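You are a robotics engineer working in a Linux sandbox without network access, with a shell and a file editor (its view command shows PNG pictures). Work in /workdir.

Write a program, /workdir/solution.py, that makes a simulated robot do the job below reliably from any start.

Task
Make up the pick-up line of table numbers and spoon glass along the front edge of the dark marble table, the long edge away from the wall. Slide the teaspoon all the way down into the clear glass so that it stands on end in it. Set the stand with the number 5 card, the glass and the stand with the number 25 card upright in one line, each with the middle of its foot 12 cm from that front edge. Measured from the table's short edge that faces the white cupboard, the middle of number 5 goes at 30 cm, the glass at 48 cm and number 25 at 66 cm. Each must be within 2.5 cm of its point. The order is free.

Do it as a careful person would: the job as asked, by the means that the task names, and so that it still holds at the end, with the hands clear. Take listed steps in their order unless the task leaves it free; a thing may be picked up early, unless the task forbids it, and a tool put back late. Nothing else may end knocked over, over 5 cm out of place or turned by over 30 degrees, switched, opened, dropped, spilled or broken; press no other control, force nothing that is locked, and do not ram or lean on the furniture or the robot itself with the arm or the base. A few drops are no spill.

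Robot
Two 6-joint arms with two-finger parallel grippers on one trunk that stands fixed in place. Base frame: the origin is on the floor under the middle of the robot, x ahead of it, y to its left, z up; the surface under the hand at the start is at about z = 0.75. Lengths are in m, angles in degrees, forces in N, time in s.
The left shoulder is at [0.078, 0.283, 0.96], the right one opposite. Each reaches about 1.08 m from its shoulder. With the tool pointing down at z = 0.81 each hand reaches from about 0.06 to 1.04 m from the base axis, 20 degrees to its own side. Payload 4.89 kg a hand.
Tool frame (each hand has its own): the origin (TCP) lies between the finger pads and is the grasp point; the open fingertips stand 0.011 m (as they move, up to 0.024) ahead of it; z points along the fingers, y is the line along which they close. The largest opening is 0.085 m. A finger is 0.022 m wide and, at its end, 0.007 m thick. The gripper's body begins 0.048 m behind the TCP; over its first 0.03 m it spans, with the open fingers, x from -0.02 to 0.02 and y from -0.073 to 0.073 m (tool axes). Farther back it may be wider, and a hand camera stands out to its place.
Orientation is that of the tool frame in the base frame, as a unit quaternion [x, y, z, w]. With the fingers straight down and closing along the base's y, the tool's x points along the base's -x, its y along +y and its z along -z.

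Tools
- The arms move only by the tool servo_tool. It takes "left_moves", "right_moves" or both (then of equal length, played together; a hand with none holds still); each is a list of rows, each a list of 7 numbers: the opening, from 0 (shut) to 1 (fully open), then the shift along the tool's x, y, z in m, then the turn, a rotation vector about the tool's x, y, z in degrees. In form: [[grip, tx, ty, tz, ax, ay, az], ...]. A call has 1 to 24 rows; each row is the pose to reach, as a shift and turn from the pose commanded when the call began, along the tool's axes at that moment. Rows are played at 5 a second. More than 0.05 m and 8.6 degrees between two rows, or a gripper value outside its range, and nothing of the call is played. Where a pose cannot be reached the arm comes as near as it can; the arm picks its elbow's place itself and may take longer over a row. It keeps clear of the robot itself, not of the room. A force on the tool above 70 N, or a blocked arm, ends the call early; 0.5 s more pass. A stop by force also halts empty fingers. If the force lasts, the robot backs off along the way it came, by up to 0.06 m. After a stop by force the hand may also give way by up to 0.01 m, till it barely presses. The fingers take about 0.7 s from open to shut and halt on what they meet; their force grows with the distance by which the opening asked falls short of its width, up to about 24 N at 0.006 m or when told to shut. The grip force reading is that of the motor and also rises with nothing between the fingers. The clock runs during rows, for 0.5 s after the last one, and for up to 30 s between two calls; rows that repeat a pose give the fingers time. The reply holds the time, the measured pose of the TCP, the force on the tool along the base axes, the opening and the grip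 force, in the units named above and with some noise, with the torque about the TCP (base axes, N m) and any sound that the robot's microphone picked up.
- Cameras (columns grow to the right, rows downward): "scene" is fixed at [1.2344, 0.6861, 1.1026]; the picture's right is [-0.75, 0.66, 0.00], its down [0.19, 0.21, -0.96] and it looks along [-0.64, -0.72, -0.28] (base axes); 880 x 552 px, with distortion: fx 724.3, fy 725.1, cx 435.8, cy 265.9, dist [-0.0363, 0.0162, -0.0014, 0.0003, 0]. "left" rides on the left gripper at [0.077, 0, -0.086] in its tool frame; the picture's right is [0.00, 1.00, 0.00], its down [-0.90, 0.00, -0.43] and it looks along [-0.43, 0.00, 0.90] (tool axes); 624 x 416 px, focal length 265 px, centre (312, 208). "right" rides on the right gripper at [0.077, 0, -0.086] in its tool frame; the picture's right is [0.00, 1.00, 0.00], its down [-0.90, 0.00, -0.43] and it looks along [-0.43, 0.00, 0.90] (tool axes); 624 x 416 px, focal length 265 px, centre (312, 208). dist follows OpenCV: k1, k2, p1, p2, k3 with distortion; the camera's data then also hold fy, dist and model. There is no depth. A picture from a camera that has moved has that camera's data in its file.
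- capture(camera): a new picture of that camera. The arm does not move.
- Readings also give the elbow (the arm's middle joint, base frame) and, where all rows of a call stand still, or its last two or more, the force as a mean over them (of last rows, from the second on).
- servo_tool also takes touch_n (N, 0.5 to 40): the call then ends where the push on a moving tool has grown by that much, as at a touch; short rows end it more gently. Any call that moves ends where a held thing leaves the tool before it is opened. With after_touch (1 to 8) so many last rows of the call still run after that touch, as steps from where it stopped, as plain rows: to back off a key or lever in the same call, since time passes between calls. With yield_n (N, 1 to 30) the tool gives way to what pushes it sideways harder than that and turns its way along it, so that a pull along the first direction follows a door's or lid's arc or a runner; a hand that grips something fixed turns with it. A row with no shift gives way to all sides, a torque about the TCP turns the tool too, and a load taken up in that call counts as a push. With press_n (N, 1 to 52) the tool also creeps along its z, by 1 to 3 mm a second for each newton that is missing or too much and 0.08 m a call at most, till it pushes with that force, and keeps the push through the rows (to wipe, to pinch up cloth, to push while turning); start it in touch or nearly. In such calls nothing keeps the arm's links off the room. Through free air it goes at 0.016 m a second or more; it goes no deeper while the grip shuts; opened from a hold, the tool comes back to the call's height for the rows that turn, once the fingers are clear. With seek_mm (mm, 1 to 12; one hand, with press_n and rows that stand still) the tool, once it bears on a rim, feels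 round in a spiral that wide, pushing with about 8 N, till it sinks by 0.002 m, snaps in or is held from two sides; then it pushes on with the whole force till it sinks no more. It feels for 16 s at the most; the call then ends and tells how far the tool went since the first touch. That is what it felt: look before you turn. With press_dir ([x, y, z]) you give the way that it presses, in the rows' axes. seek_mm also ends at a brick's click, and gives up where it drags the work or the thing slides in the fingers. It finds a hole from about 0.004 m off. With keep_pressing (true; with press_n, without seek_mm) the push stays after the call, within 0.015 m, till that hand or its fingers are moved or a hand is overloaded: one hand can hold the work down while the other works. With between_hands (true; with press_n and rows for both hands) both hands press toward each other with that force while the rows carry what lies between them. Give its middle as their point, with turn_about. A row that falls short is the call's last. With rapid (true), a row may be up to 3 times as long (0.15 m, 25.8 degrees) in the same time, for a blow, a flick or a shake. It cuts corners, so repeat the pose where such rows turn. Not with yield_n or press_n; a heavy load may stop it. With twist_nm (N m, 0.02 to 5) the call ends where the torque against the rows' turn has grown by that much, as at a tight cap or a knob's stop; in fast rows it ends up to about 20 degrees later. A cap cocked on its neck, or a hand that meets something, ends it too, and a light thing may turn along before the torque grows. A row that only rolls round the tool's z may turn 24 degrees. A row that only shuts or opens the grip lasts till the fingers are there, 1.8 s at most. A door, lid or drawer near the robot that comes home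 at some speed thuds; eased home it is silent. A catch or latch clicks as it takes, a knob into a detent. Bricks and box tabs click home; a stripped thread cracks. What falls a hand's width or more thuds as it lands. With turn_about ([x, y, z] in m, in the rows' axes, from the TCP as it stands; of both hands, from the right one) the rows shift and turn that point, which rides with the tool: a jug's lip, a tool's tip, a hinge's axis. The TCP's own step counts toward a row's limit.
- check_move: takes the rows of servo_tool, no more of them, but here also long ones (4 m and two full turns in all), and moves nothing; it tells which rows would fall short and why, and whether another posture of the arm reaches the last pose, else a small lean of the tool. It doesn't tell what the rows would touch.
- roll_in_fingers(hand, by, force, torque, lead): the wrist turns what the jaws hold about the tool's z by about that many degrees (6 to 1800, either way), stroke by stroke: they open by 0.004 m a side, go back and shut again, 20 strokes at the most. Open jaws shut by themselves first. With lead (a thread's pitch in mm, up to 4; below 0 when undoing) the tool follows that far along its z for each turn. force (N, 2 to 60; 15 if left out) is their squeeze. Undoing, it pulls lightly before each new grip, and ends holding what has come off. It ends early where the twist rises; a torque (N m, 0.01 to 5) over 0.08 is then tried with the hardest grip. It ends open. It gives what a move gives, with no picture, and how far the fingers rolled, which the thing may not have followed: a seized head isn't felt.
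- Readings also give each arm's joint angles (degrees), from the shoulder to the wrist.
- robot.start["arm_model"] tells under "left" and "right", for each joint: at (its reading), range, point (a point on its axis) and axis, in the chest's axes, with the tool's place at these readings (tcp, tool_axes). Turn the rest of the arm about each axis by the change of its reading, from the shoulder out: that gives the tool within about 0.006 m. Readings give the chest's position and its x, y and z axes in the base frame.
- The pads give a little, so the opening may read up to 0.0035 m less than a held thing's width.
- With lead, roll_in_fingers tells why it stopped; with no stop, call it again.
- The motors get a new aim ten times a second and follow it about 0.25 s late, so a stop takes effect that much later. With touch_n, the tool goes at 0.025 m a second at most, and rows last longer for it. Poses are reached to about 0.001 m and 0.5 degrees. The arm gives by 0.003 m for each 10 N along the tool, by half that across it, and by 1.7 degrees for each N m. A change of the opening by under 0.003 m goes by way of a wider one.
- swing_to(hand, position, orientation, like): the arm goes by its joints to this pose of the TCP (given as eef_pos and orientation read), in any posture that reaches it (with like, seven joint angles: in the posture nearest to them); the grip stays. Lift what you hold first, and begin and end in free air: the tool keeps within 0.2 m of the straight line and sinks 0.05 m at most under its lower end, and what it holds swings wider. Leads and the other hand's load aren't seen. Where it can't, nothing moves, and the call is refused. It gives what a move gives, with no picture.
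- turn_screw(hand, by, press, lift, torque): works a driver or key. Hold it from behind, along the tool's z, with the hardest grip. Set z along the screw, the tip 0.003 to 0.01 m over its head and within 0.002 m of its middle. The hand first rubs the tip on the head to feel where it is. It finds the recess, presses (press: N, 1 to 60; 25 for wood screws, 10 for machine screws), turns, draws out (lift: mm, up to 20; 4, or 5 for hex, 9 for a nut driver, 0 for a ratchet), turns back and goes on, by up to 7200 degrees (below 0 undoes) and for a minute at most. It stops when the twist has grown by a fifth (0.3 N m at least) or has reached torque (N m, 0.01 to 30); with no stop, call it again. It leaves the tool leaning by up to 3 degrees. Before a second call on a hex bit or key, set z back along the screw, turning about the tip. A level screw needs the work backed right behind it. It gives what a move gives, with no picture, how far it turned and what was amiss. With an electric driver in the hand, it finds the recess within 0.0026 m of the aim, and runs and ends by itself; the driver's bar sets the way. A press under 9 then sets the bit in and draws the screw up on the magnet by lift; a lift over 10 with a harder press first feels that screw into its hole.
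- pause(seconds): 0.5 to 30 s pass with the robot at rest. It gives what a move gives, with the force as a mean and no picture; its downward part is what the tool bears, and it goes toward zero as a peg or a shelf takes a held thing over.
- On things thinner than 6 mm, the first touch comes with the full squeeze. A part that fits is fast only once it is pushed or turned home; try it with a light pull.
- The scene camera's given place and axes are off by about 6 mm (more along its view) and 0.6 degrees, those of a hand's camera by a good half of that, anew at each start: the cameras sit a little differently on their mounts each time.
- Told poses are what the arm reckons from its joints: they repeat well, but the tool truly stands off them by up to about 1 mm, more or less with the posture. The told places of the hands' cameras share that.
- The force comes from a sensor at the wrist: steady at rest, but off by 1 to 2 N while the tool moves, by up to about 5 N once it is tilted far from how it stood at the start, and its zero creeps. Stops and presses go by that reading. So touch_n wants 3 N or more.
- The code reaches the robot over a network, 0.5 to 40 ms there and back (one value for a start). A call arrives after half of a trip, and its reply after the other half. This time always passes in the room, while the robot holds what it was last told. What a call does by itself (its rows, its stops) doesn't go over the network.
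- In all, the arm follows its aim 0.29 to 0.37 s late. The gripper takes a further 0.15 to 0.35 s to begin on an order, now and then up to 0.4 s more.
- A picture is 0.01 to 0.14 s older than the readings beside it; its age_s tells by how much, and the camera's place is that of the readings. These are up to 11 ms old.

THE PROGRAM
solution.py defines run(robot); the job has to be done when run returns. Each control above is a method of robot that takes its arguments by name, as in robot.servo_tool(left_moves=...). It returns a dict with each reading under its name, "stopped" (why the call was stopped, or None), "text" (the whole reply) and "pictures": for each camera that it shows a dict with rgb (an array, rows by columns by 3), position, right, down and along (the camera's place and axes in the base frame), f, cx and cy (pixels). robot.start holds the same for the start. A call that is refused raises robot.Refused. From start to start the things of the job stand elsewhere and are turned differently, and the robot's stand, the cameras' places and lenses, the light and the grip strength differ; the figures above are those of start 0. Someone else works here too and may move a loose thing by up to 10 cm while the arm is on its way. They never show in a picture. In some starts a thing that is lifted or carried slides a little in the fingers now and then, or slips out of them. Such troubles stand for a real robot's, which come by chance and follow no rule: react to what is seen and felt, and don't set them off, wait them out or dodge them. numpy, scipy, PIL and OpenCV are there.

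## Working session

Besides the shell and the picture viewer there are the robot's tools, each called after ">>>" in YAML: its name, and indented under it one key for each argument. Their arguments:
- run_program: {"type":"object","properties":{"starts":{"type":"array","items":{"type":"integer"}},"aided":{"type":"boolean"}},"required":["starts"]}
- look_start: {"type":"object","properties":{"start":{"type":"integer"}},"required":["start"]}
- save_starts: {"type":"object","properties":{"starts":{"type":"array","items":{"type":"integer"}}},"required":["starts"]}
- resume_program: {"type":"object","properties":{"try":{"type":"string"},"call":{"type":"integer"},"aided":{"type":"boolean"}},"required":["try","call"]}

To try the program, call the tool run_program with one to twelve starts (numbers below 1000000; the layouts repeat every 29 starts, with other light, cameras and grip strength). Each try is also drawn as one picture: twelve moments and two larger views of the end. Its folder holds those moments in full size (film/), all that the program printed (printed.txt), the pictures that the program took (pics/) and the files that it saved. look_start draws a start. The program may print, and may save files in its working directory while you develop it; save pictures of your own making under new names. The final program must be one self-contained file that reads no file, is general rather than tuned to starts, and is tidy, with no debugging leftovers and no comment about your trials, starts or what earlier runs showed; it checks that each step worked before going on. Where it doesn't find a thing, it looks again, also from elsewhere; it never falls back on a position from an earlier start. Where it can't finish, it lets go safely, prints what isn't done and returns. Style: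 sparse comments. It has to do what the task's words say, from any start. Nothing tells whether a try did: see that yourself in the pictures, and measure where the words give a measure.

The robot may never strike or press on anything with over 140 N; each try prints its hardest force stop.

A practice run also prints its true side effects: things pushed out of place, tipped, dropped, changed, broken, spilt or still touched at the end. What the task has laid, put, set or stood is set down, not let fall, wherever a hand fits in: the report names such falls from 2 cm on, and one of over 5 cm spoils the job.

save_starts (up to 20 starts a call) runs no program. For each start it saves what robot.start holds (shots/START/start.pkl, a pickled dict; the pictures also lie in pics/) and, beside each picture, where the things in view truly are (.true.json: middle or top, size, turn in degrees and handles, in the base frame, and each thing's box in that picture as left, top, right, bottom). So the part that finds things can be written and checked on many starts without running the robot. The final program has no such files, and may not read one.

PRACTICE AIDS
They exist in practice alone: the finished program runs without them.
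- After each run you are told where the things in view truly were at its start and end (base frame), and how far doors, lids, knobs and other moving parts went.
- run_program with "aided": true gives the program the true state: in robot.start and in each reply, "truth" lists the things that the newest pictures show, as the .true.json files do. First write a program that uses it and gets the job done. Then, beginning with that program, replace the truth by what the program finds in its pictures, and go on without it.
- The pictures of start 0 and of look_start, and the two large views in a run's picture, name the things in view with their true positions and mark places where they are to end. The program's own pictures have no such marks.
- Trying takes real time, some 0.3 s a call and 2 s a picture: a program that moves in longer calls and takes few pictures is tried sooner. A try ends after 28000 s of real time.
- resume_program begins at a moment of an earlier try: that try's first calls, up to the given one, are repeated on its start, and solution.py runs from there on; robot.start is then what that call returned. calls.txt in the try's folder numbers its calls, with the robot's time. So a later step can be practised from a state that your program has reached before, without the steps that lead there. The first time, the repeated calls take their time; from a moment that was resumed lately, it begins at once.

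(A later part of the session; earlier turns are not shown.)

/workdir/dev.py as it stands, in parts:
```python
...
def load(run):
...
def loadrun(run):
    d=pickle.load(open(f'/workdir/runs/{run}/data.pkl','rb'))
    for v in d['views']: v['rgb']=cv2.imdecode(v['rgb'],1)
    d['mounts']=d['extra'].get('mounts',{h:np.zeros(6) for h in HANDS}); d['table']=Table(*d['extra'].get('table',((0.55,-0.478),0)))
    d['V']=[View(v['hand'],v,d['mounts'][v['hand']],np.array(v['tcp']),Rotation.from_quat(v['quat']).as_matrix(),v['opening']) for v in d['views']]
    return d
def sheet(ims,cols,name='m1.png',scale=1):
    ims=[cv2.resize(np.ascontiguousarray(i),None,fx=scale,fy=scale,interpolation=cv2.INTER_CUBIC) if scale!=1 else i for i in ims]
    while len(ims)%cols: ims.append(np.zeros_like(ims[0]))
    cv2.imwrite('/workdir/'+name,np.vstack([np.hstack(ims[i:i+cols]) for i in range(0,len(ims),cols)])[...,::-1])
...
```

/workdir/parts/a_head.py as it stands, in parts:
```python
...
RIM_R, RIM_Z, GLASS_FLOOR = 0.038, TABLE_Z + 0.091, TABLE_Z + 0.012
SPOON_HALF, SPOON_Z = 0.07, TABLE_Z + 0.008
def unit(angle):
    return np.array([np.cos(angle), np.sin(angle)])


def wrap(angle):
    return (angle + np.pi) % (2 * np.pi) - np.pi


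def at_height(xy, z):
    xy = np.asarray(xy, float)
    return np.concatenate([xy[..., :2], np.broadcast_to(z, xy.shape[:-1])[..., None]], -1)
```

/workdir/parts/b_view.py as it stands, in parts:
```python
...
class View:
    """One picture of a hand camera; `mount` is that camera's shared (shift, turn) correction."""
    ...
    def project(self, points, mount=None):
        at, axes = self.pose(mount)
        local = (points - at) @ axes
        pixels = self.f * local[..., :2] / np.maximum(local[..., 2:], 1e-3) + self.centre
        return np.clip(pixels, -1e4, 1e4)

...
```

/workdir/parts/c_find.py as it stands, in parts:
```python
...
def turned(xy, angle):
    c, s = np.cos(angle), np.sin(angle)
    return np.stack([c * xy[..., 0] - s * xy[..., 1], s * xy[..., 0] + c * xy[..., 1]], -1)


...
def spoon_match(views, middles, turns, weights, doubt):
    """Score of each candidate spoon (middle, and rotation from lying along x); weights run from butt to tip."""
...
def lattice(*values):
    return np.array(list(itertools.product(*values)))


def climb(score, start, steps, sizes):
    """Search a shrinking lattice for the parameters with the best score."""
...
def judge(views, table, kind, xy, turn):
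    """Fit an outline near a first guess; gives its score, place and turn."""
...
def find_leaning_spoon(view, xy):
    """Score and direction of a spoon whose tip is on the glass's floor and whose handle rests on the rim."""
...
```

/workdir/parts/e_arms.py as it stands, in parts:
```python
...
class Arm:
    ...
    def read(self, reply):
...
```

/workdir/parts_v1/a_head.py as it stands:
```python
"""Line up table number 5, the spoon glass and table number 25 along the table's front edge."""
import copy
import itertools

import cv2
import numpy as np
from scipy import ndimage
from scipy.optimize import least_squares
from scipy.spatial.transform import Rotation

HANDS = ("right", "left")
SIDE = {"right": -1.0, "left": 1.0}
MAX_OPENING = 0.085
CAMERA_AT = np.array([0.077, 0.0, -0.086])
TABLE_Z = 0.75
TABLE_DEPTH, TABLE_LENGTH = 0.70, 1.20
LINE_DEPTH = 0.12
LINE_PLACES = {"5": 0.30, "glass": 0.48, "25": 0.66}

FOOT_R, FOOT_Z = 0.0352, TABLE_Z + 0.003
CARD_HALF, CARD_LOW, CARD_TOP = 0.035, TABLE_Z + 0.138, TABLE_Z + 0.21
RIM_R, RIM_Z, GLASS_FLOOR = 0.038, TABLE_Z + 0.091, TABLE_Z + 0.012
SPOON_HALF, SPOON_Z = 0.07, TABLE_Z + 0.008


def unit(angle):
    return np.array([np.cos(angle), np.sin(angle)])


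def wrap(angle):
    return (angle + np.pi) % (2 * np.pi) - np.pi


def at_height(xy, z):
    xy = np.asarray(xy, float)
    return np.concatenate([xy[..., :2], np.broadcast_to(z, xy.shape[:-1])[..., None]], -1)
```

```bash
cd /workdir && cat > t25.py <<'E'
# cache the views used for the leaning test
from dev import *
cases=[]
for r in sys.argv[1:]:
    d=loadrun(r); L=open(f'runs/{r}/log.txt').read().splitlines(); last=None; grp=[]; 
    for l in L:
        if l.startswith(' view'): last=int(l.split()[1])
        if l.startswith('leaning'):
            v=d['views'][last]; V=d['V'][last]; tt={t['name']:t for t in v['truth']}
            c=np.array(tt['tumbler']['centre'][:2]); sp=tt.get('teaspoon'); inside=bool(sp and 0.8<sp['centre'][2]<0.83)
            xy=judge([V],d['table'],'glass',c,0)[1]; V.plain=None; V.field=None
            grp.append(dict(run=r,i=last,v=v,mount=V.mount,xy=xy,inside=inside,yaw=sp and sp['yaw'],table=(d['table'].corner,d['table'].angle),c=c))
    cases+=grp; del d
pickle.dump(cases,open('cache/lean.pkl','wb')); print(len(cases))
E
python t25.py $(cd runs; ls -d 016_*) && python - <<'E'
from dev import *
C=pickle.load(open('cache/lean.pkl','rb')); ims=[]
for c in C:
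    if c['run'] not in ('016_start16','016_start24'): continue
    v=c['v']; V=View(v['hand'],v,c['mount'],np.array(v['tcp']),Rotation.from_quat(v['quat']).as_matrix(),v['opening'])
    p=V.project(at_height(c['xy'],0.8)).astype(int); im=cv2.getRectSubPix(v['rgb'],(150,150),tuple(map(float,p))); im=cv2.resize(im,None,fx=2,fy=2,interpolation=cv2.INTER_CUBIC)
    s,t=find_leaning_spoon(V,c['xy']); q=(V.project(at_height(c['xy']+0.036*unit(t),RIM_Z))-p+75)*2
    cv2.circle(im,tuple(q.astype(int).tolist()),3,(255,0,0),1); cv2.putText(im,f"{s:.2f} t{np.degrees(v['pose'][4]):.0f}",(3,15),0,0.5,(255,255,0),1); ims.append(im)
sheet(ims[:18],6)
E
```

```text
66
```

View /workdir/m1.png

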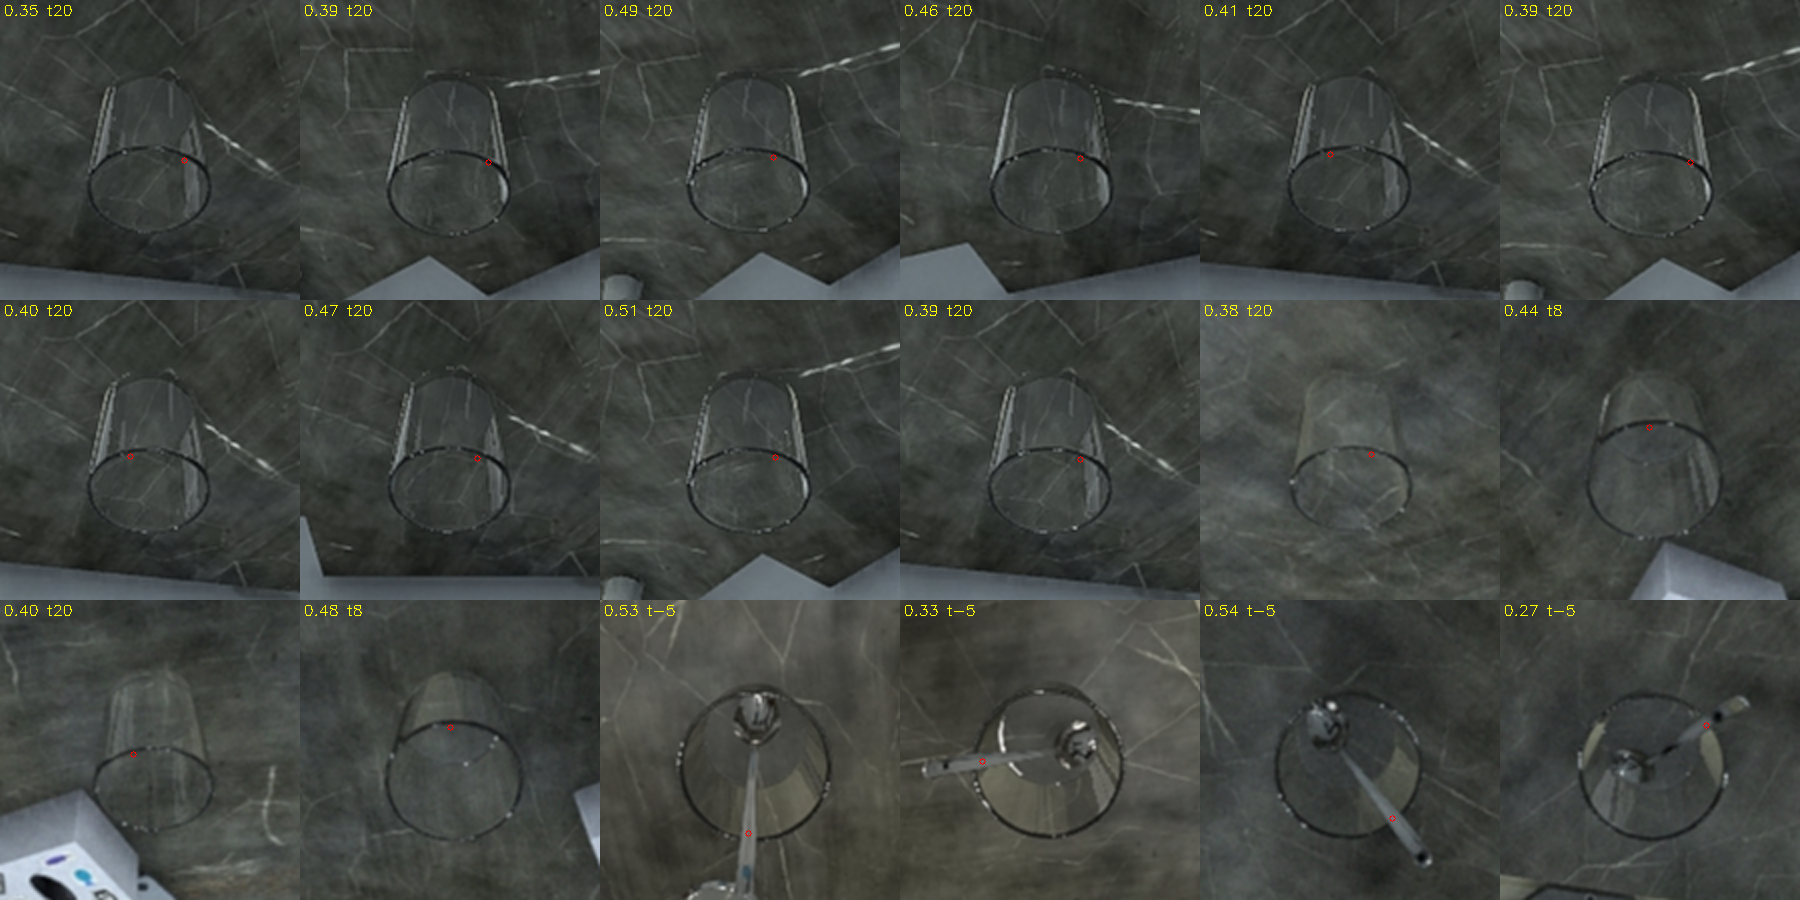

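```bash
cd /workdir && cat > t26.py <<'E'
from dev import *
C=pickle.load(open('cache/lean.pkl','rb'))
for c in C:
    v=c['v']; c['V']=View(v['hand'],v,c['mount'],np.array(v['tcp']),Rotation.from_quat(v['quat']).as_matrix(),v['opening'])
def joint(sights,W,mode):
    def one(view,xy,poses):
        toward, back, aside = poses.T
        tip = at_height(xy + turned(np.c_[-back, aside], toward), GLASS_FLOOR)
        shaft = at_height(xy + (RIM_R - 0.002) * unit(toward).T, RIM_Z) - tip
        shaft /= np.linalg.norm(shaft, axis=1, keepdims=True)
        turns = Rotation.from_euler("ZY", np.c_[np.arctan2(-shaft[:, 1], -shaft[:, 0]), np.arcsin(shaft[:, 2])])
        return spoon_match([view], tip + SPOON_HALF * shaft, turns, W, 0.0)
    score=lambda poses: mode([one(v,xy,poses) for v,xy in sights],0)
    poses = lattice(np.radians(np.arange(0, 360, 2.0)), (0.0, 0.01, 0.02, 0.028), (-0.008, 0.0, 0.008))
    return climb(score, poses[score(poses).argmax()], [0.015, 0.002, 0.002], (1, 0.4))
for W in ((1,9,.5,1.5,0),(2,6,1,3,1),(2,3,1,3,1)):
  for mode in (np.min,np.mean):
    T,F=[],[]
    for a,b in zip(C,C[1:]):
        if a['run']==b['run'] and b['i']-a['i']==1 and a['inside']==b['inside'] and abs(wrap(a['V'].yaw-b['V'].yaw))>0.5:
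            s,p=joint([(a['V'],a['xy']),(b['V'],b['xy'])],W,mode); (T if a['inside'] else F).append(round(float(s),2))
            if W[0]==1 and mode is np.min and a['inside']: print(np.round([p[1]*1e3,p[2]*1e3,(np.degrees(p[0])-a['yaw'])%360-180]),end='')
    print('\n',W,mode.__name__,'true',sorted(T)[:8],len(T),'false',sorted(F)[::-1])
E
python t26.py
```

```text
[32. -9.  0.][ 29. -10.   1.][22. -9. -7.][26. -6. -3.][23. -4. -2.][33.  3.  1.][23.  1.  3.][-3.  6. -0.][-6. -9. -6.][30. -9. -7.][34.  2.  1.][28. -8. -6.][ 4. -9. -5.][30. -5. -2.][29. -2. -2.][27.  8. -3.][28. -3. -4.][30.  1.  1.][33. -8. -5.][34.  3.  3.][0. 7. 4.][ 4. -3.  2.]
 (1, 9, 0.5, 1.5, 0) min true [0.23, 0.25, 0.27, 0.28, 0.3, 0.31, 0.31, 0.32] 22 false [0.33, 0.33, 0.33, 0.32, 0.3, 0.29, 0.27, 0.16, 0.13]

 (1, 9, 0.5, 1.5, 0) mean true [0.31, 0.31, 0.32, 0.35, 0.37, 0.38, 0.39, 0.39] 22 false [0.38, 0.35, 0.34, 0.33, 0.32, 0.32, 0.29, 0.24, 0.22]

 (2, 6, 1, 3, 1) min true [0.16, 0.19, 0.21, 0.22, 0.25, 0.26, 0.26, 0.27] 22 false [0.27, 0.26, 0.25, 0.22, 0.22, 0.21, 0.18, 0.12, 0.1]

 (2, 6, 1, 3, 1) mean true [0.19, 0.21, 0.27, 0.28, 0.3, 0.31, 0.31, 0.31] 22 false [0.31, 0.3, 0.28, 0.26, 0.23, 0.23, 0.22, 0.21, 0.21]

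 (2, 3, 1, 3, 1) min true [0.15, 0.17, 0.17, 0.18, 0.19, 0.2, 0.21, 0.22] 22 false [0.27, 0.22, 0.18, 0.17, 0.16, 0.16, 0.13, 0.08, 0.08]

 (2, 3, 1, 3, 1) mean true [0.16, 0.17, 0.2, 0.25, 0.26, 0.28, 0.28, 0.28] 22 false [0.28, 0.28, 0.27, 0.23, 0.22, 0.21, 0.2, 0.19, 0.19]
```

```bash
cd /workdir && ls && wc -l parts/*.py && cat parts/a_head.py parts/b_view.py
```

```text
build.py
cache
collect1.py
collect2.py
dev.py
devlog.py
exp1.py
exp2.py
exp3.py
exp_common.py
lay.py
m1.png
m2.png
mont.py
mont2.py
o1.txt
o2.txt
parts
parts_v1
pics
pl.sh
rep.py
runs
shots
show.py
solution.py
start0
summ.py
t1.py
t10.py
t11.py
t12.py
t13.py
t14.py
t15.py
t16.py
t17.py
t18.py
t19.py
t2.py
t20.py
t21.py
t22.py
t23.py
t24.py
t25.py
t26.py
t3.py
t4.py
t5.py
t6.py
t7.py
t8.py
t9.py
tr.py
z.png
zoom.py
   36 parts/a_head.py
  268 parts/b_view.py
  297 parts/c_find.py
  206 parts/d_plan.py
   83 parts/e_arms.py
  120 parts/f_things.py
  167 parts/g_scene.py
  405 parts/h_job.py
 1582 total
"""Line up table number 5, the spoon glass and table number 25 along the table's front edge."""
import collections
import itertools

import cv2
import numpy as np
from scipy import ndimage
from scipy.optimize import least_squares
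from scipy.spatial.transform import Rotation

HANDS = ("right", "left")
SIDE = {"right": -1.0, "left": 1.0}
MAX_OPENING = 0.085
CAMERA_AT = np.array([0.077, 0.0, -0.086])
TABLE_Z = 0.75
TABLE_DEPTH, TABLE_LENGTH = 0.70, 1.20
LINE_DEPTH = 0.12
LINE_PLACES = {"5": 0.30, "glass": 0.48, "25": 0.66}

FOOT_R, FOOT_Z = 0.0352, TABLE_Z + 0.003
CARD_HALF, CARD_LOW, CARD_TOP = 0.035, TABLE_Z + 0.138, TABLE_Z + 0.21
RIM_R, RIM_Z, GLASS_FLOOR = 0.038, TABLE_Z + 0.091, TABLE_Z + 0.012
SPOON_HALF, SPOON_Z = 0.07, TABLE_Z + 0.008


def unit(angle):
    return np.array([np.cos(angle), np.sin(angle)])


def wrap(angle):
    return (angle + np.pi) % (2 * np.pi) - np.pi


def at_height(xy, z):
    xy = np.asarray(xy, float)
    return np.concatenate([xy[..., :2], np.broadcast_to(z, xy.shape[:-1])[..., None]], -1)


# ---------------------------------------------------------------- pictures

def blur(image, sigma):
    return cv2.GaussianBlur(image, (0, 0), sigma)


def blur_within(image, valid, sigma):
    weight = valid.astype(np.float32)
    return blur(image * weight, sigma) / np.maximum(blur(weight, sigma), 1e-3)


def clear_of_fingers(shape, opening):
    half = [(0, 365), (25, 338), (60, 318), (105, 312), (140, 292), (160, 266), (198, 238), (222, 234),
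            (234, 245), (234, 292), (212, 340), (212, 377), (245, 364)]
    rows, cols = shape
    outline = [(0, rows)] + half + [(cols - x, y) for x, y in half[::-1]] + [(cols, rows)]
    mask = np.ones(shape, np.float32)
    cv2.fillPoly(mask, [np.array(outline)], 0.0)
    if opening < MAX_OPENING - 0.004:
        mask[215:, 170:cols - 170] = 0
        mask[270:] = 0
    return mask


class Grid:
    """Square cells on a level plane; rows run along the base's x, columns along its y."""

    def __init__(self, low, high, step):
        self.low, self.step = np.array(low, float), step
        self.shape = tuple(np.ceil((np.array(high) - self.low) / step).astype(int) + 1)
        self.xy = self.low + step * np.stack(np.indices(self.shape), -1)

    @classmethod
    def around(cls, xy, reach, step):
        return cls(np.asarray(xy)[:2] - reach, np.asarray(xy)[:2] + reach, step)

    def cell(self, xy):
        return (np.asarray(xy)[..., :2] - self.low) / self.step


class View:
    """One picture of a hand camera; `mount` is that camera's shared (shift, turn) correction."""

    def __init__(self, hand, picture, mount, tcp, tool_axes, opening):
        self.hand, self.mount, self.tcp, self.tool_axes = hand, mount, tcp, tool_axes
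        self.yaw = np.arctan2(-tool_axes[0, 1], tool_axes[1, 1])
        self.rgb = np.log(np.asarray(picture["rgb"], np.float32) + 8)
        self.light = self.rgb.mean(2)
        self.told_at = np.array(picture["position"], float)
        self.told_axes = Rotation.from_matrix(np.array([picture[k] for k in ("right", "down", "along")]).T).as_matrix()
        self.f, self.centre = picture["f"], np.array([picture["cx"], picture["cy"]]) - 0.5
        self.mask = clear_of_fingers(self.light.shape, opening)
        self.field = self.plain = None

    def marble(self, table):
        """Which pixels have the dark marble's tone (veins and thin things included)."""
        if self.plain is None:
            rgb = blur(self.rgb, 1.2)
            pixels = np.stack(np.indices(self.light.shape)[::-1], -1)[::4, ::4]
            top = table.covers(self.on_plane(pixels, TABLE_Z), 0.01) & (self.mask[::4, ::4] > 0.5)
            tones = rgb[::4, ::4][top] if top.sum() > 50 else rgb.reshape(-1, 3)
            tones = tones[tones.mean(1) < np.percentile(tones.mean(1), 25) + 0.45]
            off = rgb - np.median(tones, 0)
            tint = np.abs(off - off.mean(2, keepdims=True)).max(2)
            other = (off.mean(2) > 0.36) | (off.mean(2) < -0.8) | (tint > 0.13)
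            other = cv2.morphologyEx(other.astype(np.uint8), cv2.MORPH_OPEN, np.ones((5, 5), np.uint8))
            self.plain = 1 - cv2.morphologyEx(other, cv2.MORPH_CLOSE, np.ones((7, 7), np.uint8)).astype(np.float32)
        return self.plain

    def edges(self):
        if self.field is None:
            field = edge_field(self.light, self.mask > 0.5, 0.9)
            self.field = blur(np.dstack([field.real, field.imag]), 0.7)
        return self.field

    def pose(self, mount=None):
        mount = self.mount if mount is None else mount
        return self.told_at + self.told_axes @ mount[:3], self.told_axes @ Rotation.from_rotvec(mount[3:]).as_matrix()

    def project(self, points, mount=None):
        at, axes = self.pose(mount)
        local = (points - at) @ axes
        pixels = self.f * local[..., :2] / np.maximum(local[..., 2:], 1e-3) + self.centre
        return np.clip(pixels, -1e4, 1e4)

    def on_plane(self, pixels, z, mount=None):
        at, axes = self.pose(mount)
        rays = at_height((pixels - self.centre) / self.f, 1.0) @ axes.T
        return (at + rays * ((z - at[2]) / np.minimum(rays[..., 2:], -1e-3)))[..., :2]

    def sample(self, points, image=None):
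        """Image values at a 2-d array of points, and which of them the camera sees."""
        pixels = self.project(points).astype(np.float32)
        image = self.light if image is None else image
        values = cv2.remap(image, pixels, None, cv2.INTER_LINEAR, borderMode=cv2.BORDER_REPLICATE)
        return values, cv2.remap(self.mask, pixels, None, cv2.INTER_LINEAR) > 0.99

    def flat(self, grid, z, image=None):
        return self.sample(at_height(grid.xy, z), image)

    def pixel_size(self, points):
        at, axes = self.pose()
        offset = points - at
        steepness = np.abs(offset[..., 2]) / np.linalg.norm(offset, axis=-1)
        return np.abs(offset @ axes[:, 2]) / self.f / np.sqrt(np.maximum(steepness, 0.4)) + 1e-6


class Table:
    """The front corner by the cupboard, with u running into the table and v along its front edge."""

    def __init__(self, corner, angle):
        self.corner, self.angle = np.array(corner, float), angle
        self.axes = np.array([unit(angle), unit(angle + np.pi / 2)])

    def xy(self, u, v):
        return self.corner + np.stack(np.broadcast_arrays(u, v), -1) @ self.axes

    def uv(self, xy):
        return (np.asarray(xy)[..., :2] - self.corner) @ self.axes.T

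    def covers(self, xy, margin=0.0):
        uv = self.uv(xy)
        return np.all((uv > margin) & (uv < np.array([TABLE_DEPTH, TABLE_LENGTH]) - margin), -1)

    def grid(self, step, margin=0.0):
        corners = self.xy(np.array([0, 0, 1, 1]) * TABLE_DEPTH, np.array([0, 1, 0, 1]) * TABLE_LENGTH)
        return Grid(corners.min(0) - margin, corners.max(0) + margin, step)


def edge_strength(views, origin, angle, across, along, width):
    """How much darker it gets along `angle`, for each offset in `across` and each place in `along`."""
    points = origin + across[:, None, None] * unit(angle) + along[None, :, None] * unit(angle + np.pi / 2)
    n = max(1, int(round(width / (across[1] - across[0]))))
    kernel = np.r_[np.ones(n), 0, -np.ones(n)][:, None].astype(np.float32) / n
    total, count = 0.0, 0.0
    for view in views:
        light, seen = view.sample(at_height(points, TABLE_Z))
        seen = ndimage.minimum_filter1d(seen, 2 * n + 1, axis=0, mode="constant")
        total = total + np.clip(cv2.filter2D(light, -1, kernel), -0.2, 0.9) * seen
        count = count + seen
    return total / np.maximum(count, 1)


def fit_edge(views, origin, angle, along):
    """Offset and turn of the light-to-dark edge that runs near a given line."""
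    across = np.arange(-0.026, 0.0261, 0.001)
    strength = ndimage.uniform_filter1d(edge_strength(views, origin, angle, across, along, 0.003), 3, axis=1)
    good = strength.max(0) > 0.15
    if good.sum() < 0.4 * len(along):
        return None
    offsets, places = across[strength.argmax(0)][good], along[good]
    fit = least_squares(lambda p: p[0] + p[1] * places - offsets, [np.median(offsets), 0.0], loss="cauchy", f_scale=0.001)
    if np.mean(np.abs(fit.fun) < 0.003) < 0.6:
        return None
    return fit.x[0], -np.arctan(fit.x[1])


def find_table(views):
    across, along = np.arange(0.15, 0.9, 0.003), np.arange(-0.6, 0.6, 0.01)
    best = (0.0,)
    for angle in np.radians(np.arange(-15, 15.1, 0.75)):
        score = np.minimum(edge_strength(views, np.zeros(2), angle, across, along, 0.009), 0.4).mean(1)
        best = max(best, (score.max(), angle, across[score.argmax()]))
    if best[0] < 0.12:
        return None
    angle, on_edge = best[1], best[2] * unit(best[1])
    across = np.arange(-0.95, 0.1, 0.003)
    side = edge_strength(views, on_edge, angle + np.pi / 2, across, -np.arange(0.008, 0.12, 0.004), 0.009)
    front = np.minimum(edge_strength(views, on_edge, angle, np.arange(-7, 8) * 0.003, across, 0.009)[5:10].max(0), 0.4)
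    begins = np.convolve(front, np.r_[np.ones(30), 0, -np.ones(30)] / 30, "same")
    score = np.minimum(side, 0.4).mean(1) + 0.5 * begins
    if score.max() < 0.2:
        return None
    return Table(on_edge + across[score.argmax()] * unit(angle + np.pi / 2), angle)


def refine_table(views, table):
    # Only from above the top does its outline hide the frame beneath it.
    views = [v for v in views if np.all(table.uv(v.told_at) > 0.005)]
    if not views:
        return None
    front = fit_edge(views, table.corner, table.angle, np.arange(0.03, 0.95, 0.005))
    if front is None:
        return None
    table = Table(table.xy(front[0], 0.0), table.angle + front[1])
    side = fit_edge(views, table.corner, table.angle + np.pi / 2, -np.arange(0.01, 0.22, 0.003))
    if side is None:
        return None
    return Table(table.xy(0.0, side[0] + np.tan(side[1]) * LINE_DEPTH), table.angle)


def finger_marks(views):
    """The inner edges of the open fingertips, and the picture columns in which they show."""
    view, light = views[0], np.median([v.light for v in views], 0)
    offsets = np.arange(-20, 20.1, 0.25)
    marks, columns = [], []
    for side in (-1, 1):
        edge = np.array([[x, side * MAX_OPENING / 2, 0.011] for x in np.linspace(-0.003, 0.007, 11)])
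        edge = view.tcp + edge @ view.tool_axes.T
        pixels = view.project(edge)
        profile = ndimage.map_coordinates(light, np.broadcast_arrays(pixels[:, 1:], pixels[:, :1] + offsets), order=1)
        slope = -side * ndimage.gaussian_filter1d(profile.mean(0), 4, order=1)
        marks.append(edge[5])
        columns.append(pixels[5, 0] + offsets[slope.argmax()])
    return view, np.array(marks), np.array(columns)


def calibrate(views, table, mounts):
    """Correct the cameras' mounts so that the marble's pattern falls on the same place in all views."""
    grid, half, search = table.grid(0.0015), 16, 9
    on_table = table.covers(grid.xy, 0.004)
    maps = []
    for view in views:
        light, seen = view.flat(grid, TABLE_Z)
        seen &= on_table & (view.pixel_size(at_height(grid.xy, TABLE_Z)) < 0.0026)
        if seen.any():
            seen &= ~ndimage.maximum_filter(np.abs(blur(light, 3) - np.median(light[seen])) > 0.45, 7)
        pattern = blur_within(light, seen, 1.2) - blur_within(light, seen, 5)
        maps.append((pattern, ndimage.minimum_filter(seen, 2 * (half + search // 2) + 1, mode="constant")))
    pairs = []
    for a, b in itertools.combinations(range(len(views)), 2):
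        both = maps[a][1] & maps[b][1]
        edge = half + search
        cells = np.argwhere(both[edge:-edge:30, edge:-edge:30]) * 30 + edge
        found = []
        for i, j in cells:
            match = cv2.matchTemplate(maps[b][0][i - edge:i + edge + 1, j - edge:j + edge + 1],
                                      maps[a][0][i - half:i + half + 1, j - half:j + half + 1], cv2.TM_CCOEFF_NORMED)
            peak = np.unravel_index(match.argmax(), match.shape)
            if match[peak] > 0.7 and 0 < min(peak) and max(peak) < 2 * search:
                found.append((grid.xy[i, j], grid.xy[i, j] + (fine_peak(match, peak) - search) * grid.step))
        if found:
            found = at_height(np.array(found), TABLE_Z)
            pairs.append((views[a], views[a].project(found[:, 0]), views[b], views[b].project(found[:, 1])))
    if sum(len(p[1]) for p in pairs) < 40:
        return False
    spread = np.tile([0.0025, 0.0025, 0.0045] + [0.005] * 3, 2)

    def misfit(x, fingers):
        trial = dict(zip(HANDS, (x * spread).reshape(2, 6)))
        gaps = [(a.on_plane(pa, TABLE_Z, trial[a.hand]) - b.on_plane(pb, TABLE_Z, trial[b.hand])).ravel() / 0.0012
                for a, pa, b, pb in pairs]
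        gaps += [(v.project(marks, trial[v.hand])[:, 0] - columns) / 0.15 for v, marks, columns in fingers]
        return np.concatenate([soften(np.concatenate(gaps[:len(pairs)]))] + gaps[len(pairs):] + [x])

    x = np.concatenate([mounts[h] for h in HANDS]) / spread
    for with_fingers in (False, True):
        fingers = [finger_marks([v for v in views if v.hand == h]) for h in HANDS] if with_fingers else []
        fingers = [(v, marks, cols) for v, marks, cols in fingers if np.abs(v.project(marks)[:, 0] - cols).max() < 9]
        x = least_squares(misfit, x, args=(fingers,)).x
        for hand, mount in zip(HANDS, (x * spread).reshape(2, 6)):
            mounts[hand][:] = mount
    return True


def soften(errors):
    return errors / (1 + (2 * errors) ** 2) ** 0.25


def fine_peak(score, peak):
    cell = np.array(peak, float)
    for axis, step in enumerate(np.eye(2, dtype=int)):
        if 0 < peak[axis] < score.shape[axis] - 1:
            before, here, after = (score[tuple(np.array(peak) + k * step)] for k in (-1, 0, 1))
            cell[axis] += np.clip(0.5 * (before - after) / min(before - 2 * here + after, -1e-9), -0.5, 0.5)
    return cell
```

```bash
cd /workdir && cat parts/c_find.py
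```

```text
# ---------------------------------------------------------------- finding the things

def spoon_outline():
    """Points and ways of the outline, the handle's first; the bowl lies toward +x."""
    handle = np.r_[-69.3, -68.6, np.linspace(-66, 20, 26)]
    s = np.r_[handle, 25, 26.5, np.linspace(28.5, 66, 15), 68.5, 70] / 1000
    half = np.interp(s * 1000, [-69.3, -68.6, -66, -60, -40, -20, 0, 10, 20, 24, 26, 30, 35, 40, 45, 50, 55, 60, 66, 70],
                     [0.7, 2.4, 4.2, 4.6, 4.2, 3.3, 2.6, 2.3, 2.4, 3.1, 4.8, 9.5, 12.4, 13.8, 14.4, 14.1, 13, 10.9, 7, 3.6]) / 1000
    side = np.c_[s, half, TABLE_Z + np.interp(s, [-0.07, -0.05, 0, 0.022, 0.03, 0.07], [0.003, 0.003, 0.009, 0.013, 0.011, 0.008])]
    way = np.gradient(side[:, :2], axis=0)
    points = np.stack([side, side * [1, -1, 1]], 1).reshape(-1, 3)
    way = np.stack([way, way * [1, -1]], 1).reshape(-1, 2)
    return np.r_[points, [[0.07, y, SPOON_Z] for y in (-0.001, 0.001)]], np.r_[way / np.linalg.norm(way, axis=1, keepdims=True), [[0, 1]] * 2]


def ring_outline(radius, z):
    angles = np.radians(np.arange(0, 360, 5))
    return at_height(radius * unit(angles).T, z), unit(angles + np.pi / 2).T


OUTLINES = {"stand": ring_outline(FOOT_R, FOOT_Z), "glass": ring_outline(RIM_R, RIM_Z), "spoon": spoon_outline()}
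CARD_SCORE, RIM_SCORE, LEANING_SCORE, HELD_SCORE = 0.33, 0.45, 0.28, 0.17


def edge_field(light, seen, sigma):
    """Gradient directions as doubled angles, so that light and dark lines count alike."""
    rows, cols = np.gradient(blur(light, sigma))
    slope = rows + 1j * cols
    power = np.abs(slope) ** 2
    return (slope ** 2 / (power + 4 * np.median(power[seen]) + 1e-9)).astype(np.complex64)


def sharpness(view, points):
    return np.minimum(1.0, 0.0011 / view.pixel_size(points)) ** 2


def outline_scores(views, kind, grid):
    """For each cell the best match of the outline, and the turn at which it is best."""
    points, way = OUTLINES[kind]
    z = points[:, 2].mean()
    field, weight = np.zeros(grid.shape, np.complex64), np.zeros(grid.shape)
    for view in views:
        light, seen = view.flat(grid, z)
        seen = ndimage.minimum_filter(seen, 5)
        if seen.sum() > 200:
            w = seen * sharpness(view, at_height(grid.xy, z))
            field += w * edge_field(light, seen, 0.8)
            weight += w
    field /= weight + 0.12
    planes = [blur(part.astype(np.float32), 0.6) for part in (field.real, field.imag)]
    reach = int(np.ceil(0.075 / grid.step))
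    turns = np.radians(np.arange(0, 360, 5)) if kind == "spoon" else np.zeros(1)
    scores = []
    for turn in turns:
        cells = np.rint(turned(points[:, :2], turn) / grid.step).astype(int) + reach
        normal = 2 * (np.arctan2(way[:, 1], way[:, 0]) + turn + np.pi / 2)
        score = 0.0
        for plane, part in zip(planes, (np.cos(normal), np.sin(normal))):
            kernel = np.zeros((2 * reach + 1,) * 2, np.float32)
            np.add.at(kernel, tuple(cells.T), part / len(points))
            score = score + cv2.filter2D(plane, -1, kernel, borderType=cv2.BORDER_CONSTANT)
        scores.append(score)
    return np.max(scores, 0), turns[np.argmax(scores, 0)]


def turned(xy, angle):
    c, s = np.cos(angle), np.sin(angle)
    return np.stack([c * xy[..., 0] - s * xy[..., 1], s * xy[..., 0] + c * xy[..., 1]], -1)


def outline_match(views, outline):
    """Agreement of picture edges with an outline: a function of the view that gives (candidate, point, xyz) places and ways."""
    total, weight = 0.0, 0.0
    for view in views:
        points, ways = outline(view)
        field, seen = view.sample(points, view.edges())
        step = view.project(points + 1e-3 * ways) - view.project(points)
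        normal = 2 * np.arctan2(step[..., 1], -step[..., 0])
        w = seen * sharpness(view, points)
        total = total + w * (field[..., 0] * np.cos(normal) + field[..., 1] * np.sin(normal))
        weight = weight + w
    return total / (weight + 0.12)


def round_outline(kind, view, xy):
    """The ring and the upright sides of a stand or the glass, as they show from one view."""
    points, way = OUTLINES[kind]
    sight = xy - view.told_at[:2]
    heading = np.arctan2(sight[1], sight[0])
    if kind == "stand":
        far = np.clip(3 * points[:, :2] @ unit(heading) / FOOT_R, 0, 1)
        points = at_height(points[:, :2] * (1 - 0.06 * far[:, None]), TABLE_Z + 0.0007 + 0.004 * far)
        z, radii = np.linspace(0.02, 0.1, 12), np.full(12, 0.0018)
    else:
        z, radii = np.linspace(0.01, 0.085, 12), np.linspace(0.0345, 0.0385, 12)
    sides = []
    for side in (-1, 1):
        angles = heading + side * np.arccos(-np.minimum(radii / np.linalg.norm(sight), 0.9))
        sides.append(at_height(radii[:, None] * unit(angles).T, TABLE_Z + z))
    return np.concatenate([points] + sides), np.r_[at_height(way, 0.0), np.tile([0.0, 0.0, 1.0], (24, 1))]


def spoon_match(views, middles, turns, weights, doubt):
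    """Score of each candidate spoon (middle, and rotation from lying along x); weights run from butt to tip."""
    points, way = OUTLINES["spoon"]
    axes = np.swapaxes(turns.as_matrix(), 1, 2)

    def match(points, way):
        placed = middles[:, None] + (points - [0.0, 0.0, SPOON_Z]) @ axes, at_height(way, 0.0) @ axes
        return outline_match(views, lambda view: placed)

    part, rim = np.digitize(points[:, 0], [-0.0655, 0.022, 0.033, 0.0665]), points[:, 0] > 0.028
    score = match(points, way) @ (np.array(weights) / sum(weights) / np.bincount(part))[part]
    if doubt:
        # Reflections draw smaller bowls inside the true one; only the true one has no edges around it.
        halo = (points[rim] - [0.047, 0, 0]) * [1.1, 1.17, 1] + [0.047, 0, 0]
        score -= doubt * np.maximum(match(halo, way[rim]), 0).mean(1)
    return score


def lattice(*values):
    return np.array(list(itertools.product(*values)))


def climb(score, start, steps, sizes):
    """Search a shrinking lattice for the parameters with the best score."""
    best = np.array(start, float)
    moves = lattice(*(np.unique(step * np.arange(-2, 3)) for step in steps))
    for size in sizes:
        scores = score(best + size * moves)
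        best = best + size * moves[scores.argmax()]
    return scores.max(), best


def judge(views, table, kind, xy, turn):
    """Fit an outline near a first guess; gives its score, place and turn."""
    if kind == "spoon":
        def score(poses):
            return spoon_match(views, at_height(poses, SPOON_Z), Rotation.from_euler("z", poses[:, 2:]), (1, 3, 1, 3, 1), 0.3)

        near = climb(score, [*xy, turn], [1, 1, 25], (0.0012, 0.0012))[1]
        poses = near + np.arange(-0.009, 0.0091, 0.00075)[:, None] * np.r_[unit(near[2]), 0.0]
        match, (*xy, turn) = climb(score, poses[score(poses).argmax()], [1, 1, 25], (0.0005, 0.0002))
        beside = np.array([[s, side * (0.026 if s > 0.02 else 0.015)] for s in np.linspace(-0.07, 0.07, 12) for side in (-1, 1)])
        beside = turned(beside, turn)
    else:
        def score(places):
            def outline(view):
                points, ways = round_outline(kind, view, places.mean(0))
                return points + at_height(places, 0.0)[:, None], ways
            return outline_match(views, outline).mean(1)

        match, xy = climb(score, xy, [1, 1], (0.002, 0.002, 0.0007, 0.0002))
        beside = ring_outline(0.048 if kind == "stand" else 0.025, TABLE_Z)[0][::3, :2]
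    share = marble_share(views, table, at_height(xy + beside, TABLE_Z)).mean()
    LOG.parts = match, share  # DEV
    return match * (0.4 + 0.6 * share), np.array(xy), turn


def search(views, table, kind, grid, count=6, allowed=True):
    """The best separate matches in the allowed cells of the grid, best first."""
    score, turn = outline_scores(views, kind, grid)
    score[~(table.covers(grid.xy, 0.005) & allowed)] = 0
    peaks = np.argwhere((score == ndimage.maximum_filter(score, int(0.02 / grid.step))) & (score > 0.04))
    peaks = sorted(map(tuple, peaks), key=lambda cell: -score[cell])[:count]
    found = []
    for match in sorted((judge(views, table, kind, grid.xy[cell], turn[cell]) for cell in peaks), key=lambda m: -m[0]):
        if all(np.linalg.norm(match[1] - other[1]) > 0.05 for other in found):
            found.append(match)
    return found


def marble_share(views, table, points):
    """For each point, the share of the views that show marble there (1 where none can tell)."""
    points = points.reshape(1, -1, 3)
    plain, count = 0.0, 0.0
    for view in views:
        value, seen = view.sample(points, view.marble(table))
        seen &= table.covers(view.on_plane(view.project(points), TABLE_Z), 0.003)
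        plain, count = plain + value * seen, count + seen
    return ((plain + 0.01) / (count + 0.01))[0]


def card_outline(xy, turns, shifts):
    t = np.linspace(-0.9, 0.9, 16) * CARD_HALF
    middle, rim = (CARD_LOW + CARD_TOP) / 2, np.full(16, CARD_HALF)
    across, up = np.r_[t, t, rim, -rim], middle + np.r_[rim, -rim, t, t]
    level = np.repeat([1.0, 0.0], 32)
    along = unit(turns).T[:, None]
    points = at_height(xy + shifts[:, None] + across[:, None] * along, up)
    return points, at_height(level[:, None] * along, 1 - level)


def find_card(views, xy):
    """The direction of the card's width, its offset from the foot, and how well it shows."""
    near = lattice(*[(-0.002, 0, 0.002)] * 2)
    turns = np.radians(np.arange(0, 180, 2.0))
    turns, shifts = np.repeat(turns, len(near)), np.tile(near, (len(turns), 1))
    outline = card_outline(xy, turns, shifts)
    score = outline_match(views, lambda view: outline).mean(1)
    best = score.argmax()
    return turns[best], shifts[best], score[best]


def ink_shape(view, xy, turn):
    """Log of the ink's width over its height: one tall digit is below 0, two low ones are above."""
    across, up = np.meshgrid(np.arange(-0.027, 0.0271, 0.0005), np.arange(CARD_LOW + 0.018, CARD_TOP - 0.006, 0.0005))
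    light, seen = view.sample(at_height(xy + across[..., None] * unit(turn), up))
    dark = np.percentile(light, 70) - light
    if seen.mean() < 0.97 or dark.max() < 0.4:
        return None
    ink = np.clip(dark / np.percentile(dark, 99) - 0.3, 0, 0.4)
    spread = np.cov(across.ravel(), up.ravel(), aweights=ink.ravel())
    return 0.5 * np.log(spread[0, 0] / spread[1, 1])


def find_leaning_spoon(view, xy):
    """Score and direction of a spoon whose tip is on the glass's floor and whose handle rests on the rim."""
    def score(poses):
        toward, back, aside = poses.T
        tip = at_height(xy + turned(np.c_[-back, aside], toward), GLASS_FLOOR)
        shaft = at_height(xy + (RIM_R - 0.002) * unit(toward).T, RIM_Z) - tip
        shaft /= np.linalg.norm(shaft, axis=1, keepdims=True)
        turns = Rotation.from_euler("ZY", np.c_[np.arctan2(-shaft[:, 1], -shaft[:, 0]), np.arcsin(shaft[:, 2])])
        return spoon_match([view], tip + SPOON_HALF * shaft, turns, (1, 9, 0.5, 1.5, 0), 0.0)

    poses = lattice(np.radians(np.arange(0, 360, 2.0)), (0.0, 0.01, 0.02, 0.028), (-0.008, 0.0, 0.008))
    match, best = climb(score, poses[score(poses).argmax()], [0.015, 0.002, 0.002], (1, 0.4))
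    return match, best[0]


def find_held_spoon(view, tip, droop):
    """Score, tip (tool axes) and droop (toward the tool's z) of a spoon that may have slid or swung in the fingers."""
    tool, length = Rotation.from_matrix(view.tool_axes), tip[0] / np.cos(droop)
    pivot = np.array([0.0, 0.0, tip[2] - length * np.sin(droop)])

    def place(poses, short):
        turns = Rotation.from_euler("xzy", np.c_[np.full(len(poses), np.pi), poses[:, 2], -poses[:, 3]])
        return pivot + poses[:, 1:2] * [0, 1, 0] + turns.apply((poses[:, :1] - short) * [1, 0, 0]), turns

    def score(poses):
        middles, turns = place(poses, SPOON_HALF)
        return spoon_match([view], view.tcp + tool.apply(middles), tool * turns, (1, 1, 1, 3, 1), 0.7)

    poses = lattice(length + np.arange(-0.02, 0.021, 0.001), [0.0], np.radians(np.arange(-4, 4.1)),
                    droop + np.radians(np.arange(-20, 61, 2.5)))
    match, best = climb(score, poses[score(poses).argmax()], [0.0006, 0.0004, 0.006, 0.02], (1, 1, 1, 0.5, 0.5))
    return match, place(best[None], 0.0)[0][0], best[3]


def rim_match(view, xy):
    """How well the part of the glass's rim that a held spoon leaves in view fits near a place."""
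    points, way = OUTLINES["glass"]
    rim = points + at_height(xy, 0.0)
    free = view.sample(rim[None])[1][0] & (np.abs((rim - view.tcp) @ view.tool_axes[:, 1]) > 0.018)
    if free.sum() < 10:
        return 0.0

    def score(shifts):
        placed = rim[free] + shifts[:, None], np.broadcast_to(at_height(way[free], 0.0), (len(shifts), free.sum(), 3))
        return outline_match([view], lambda view: placed).mean(1)

    return score(lattice(*[np.arange(-0.006, 0.0061, 0.0005)] * 2, (-0.002, 0.0, 0.002))).max()


def clutter_heights(views, table, grid, ignore):
    """Height of whatever else stands on the table, carved from the views that show marble behind it."""
    def open_share(z):
        free, count = np.zeros(grid.shape), np.zeros(grid.shape)
        points = at_height(grid.xy, z)
        for view in views:
            plain, seen = view.sample(points, view.marble(table))
            seen &= table.covers(view.on_plane(view.project(points), TABLE_Z), 0.003)
            free += seen * (plain > 0.5)
            count += seen
        return np.where(count > 0, free / np.maximum(count, 1), np.nan), count

    ground, looks = open_share(TABLE_Z + 0.002)
    taken = ground <= 0.5
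    for xy, radius in ignore:
        taken &= np.linalg.norm(grid.xy - xy, axis=-1) > radius
    taken = ndimage.binary_fill_holes(ndimage.binary_closing(ndimage.binary_opening(taken), iterations=2))
    blobs, number = ndimage.label(taken)
    levels = np.arange(0.02, 0.29, 0.02)
    solid = np.logical_and.accumulate([~(open_share(TABLE_Z + h)[0] > 0.3) for h in levels])
    heights = np.zeros(grid.shape)
    for index in range(1, number + 1):
        blob = blobs == index
        inside, outside = (ndimage.distance_transform_edt(m) * grid.step for m in (blob, ~blob))
        rims = [ground[(gap > 0.007) & (gap < 0.016) & np.isfinite(ground)] for gap in (inside, outside)]
        # The outline of something flat falls on the same place from every side.
        flat = min(map(len, rims)) > 10 and looks[blob].mean() > 3 and rims[1].mean() - rims[0].mean() > 0.83
        if not flat and np.sum(ground[blob] < 0.3) > 8:
            heights[ndimage.binary_dilation(blob)] = 0.03 + 0.02 * np.percentile(solid.sum(0)[blob], 80)
    return heights
```

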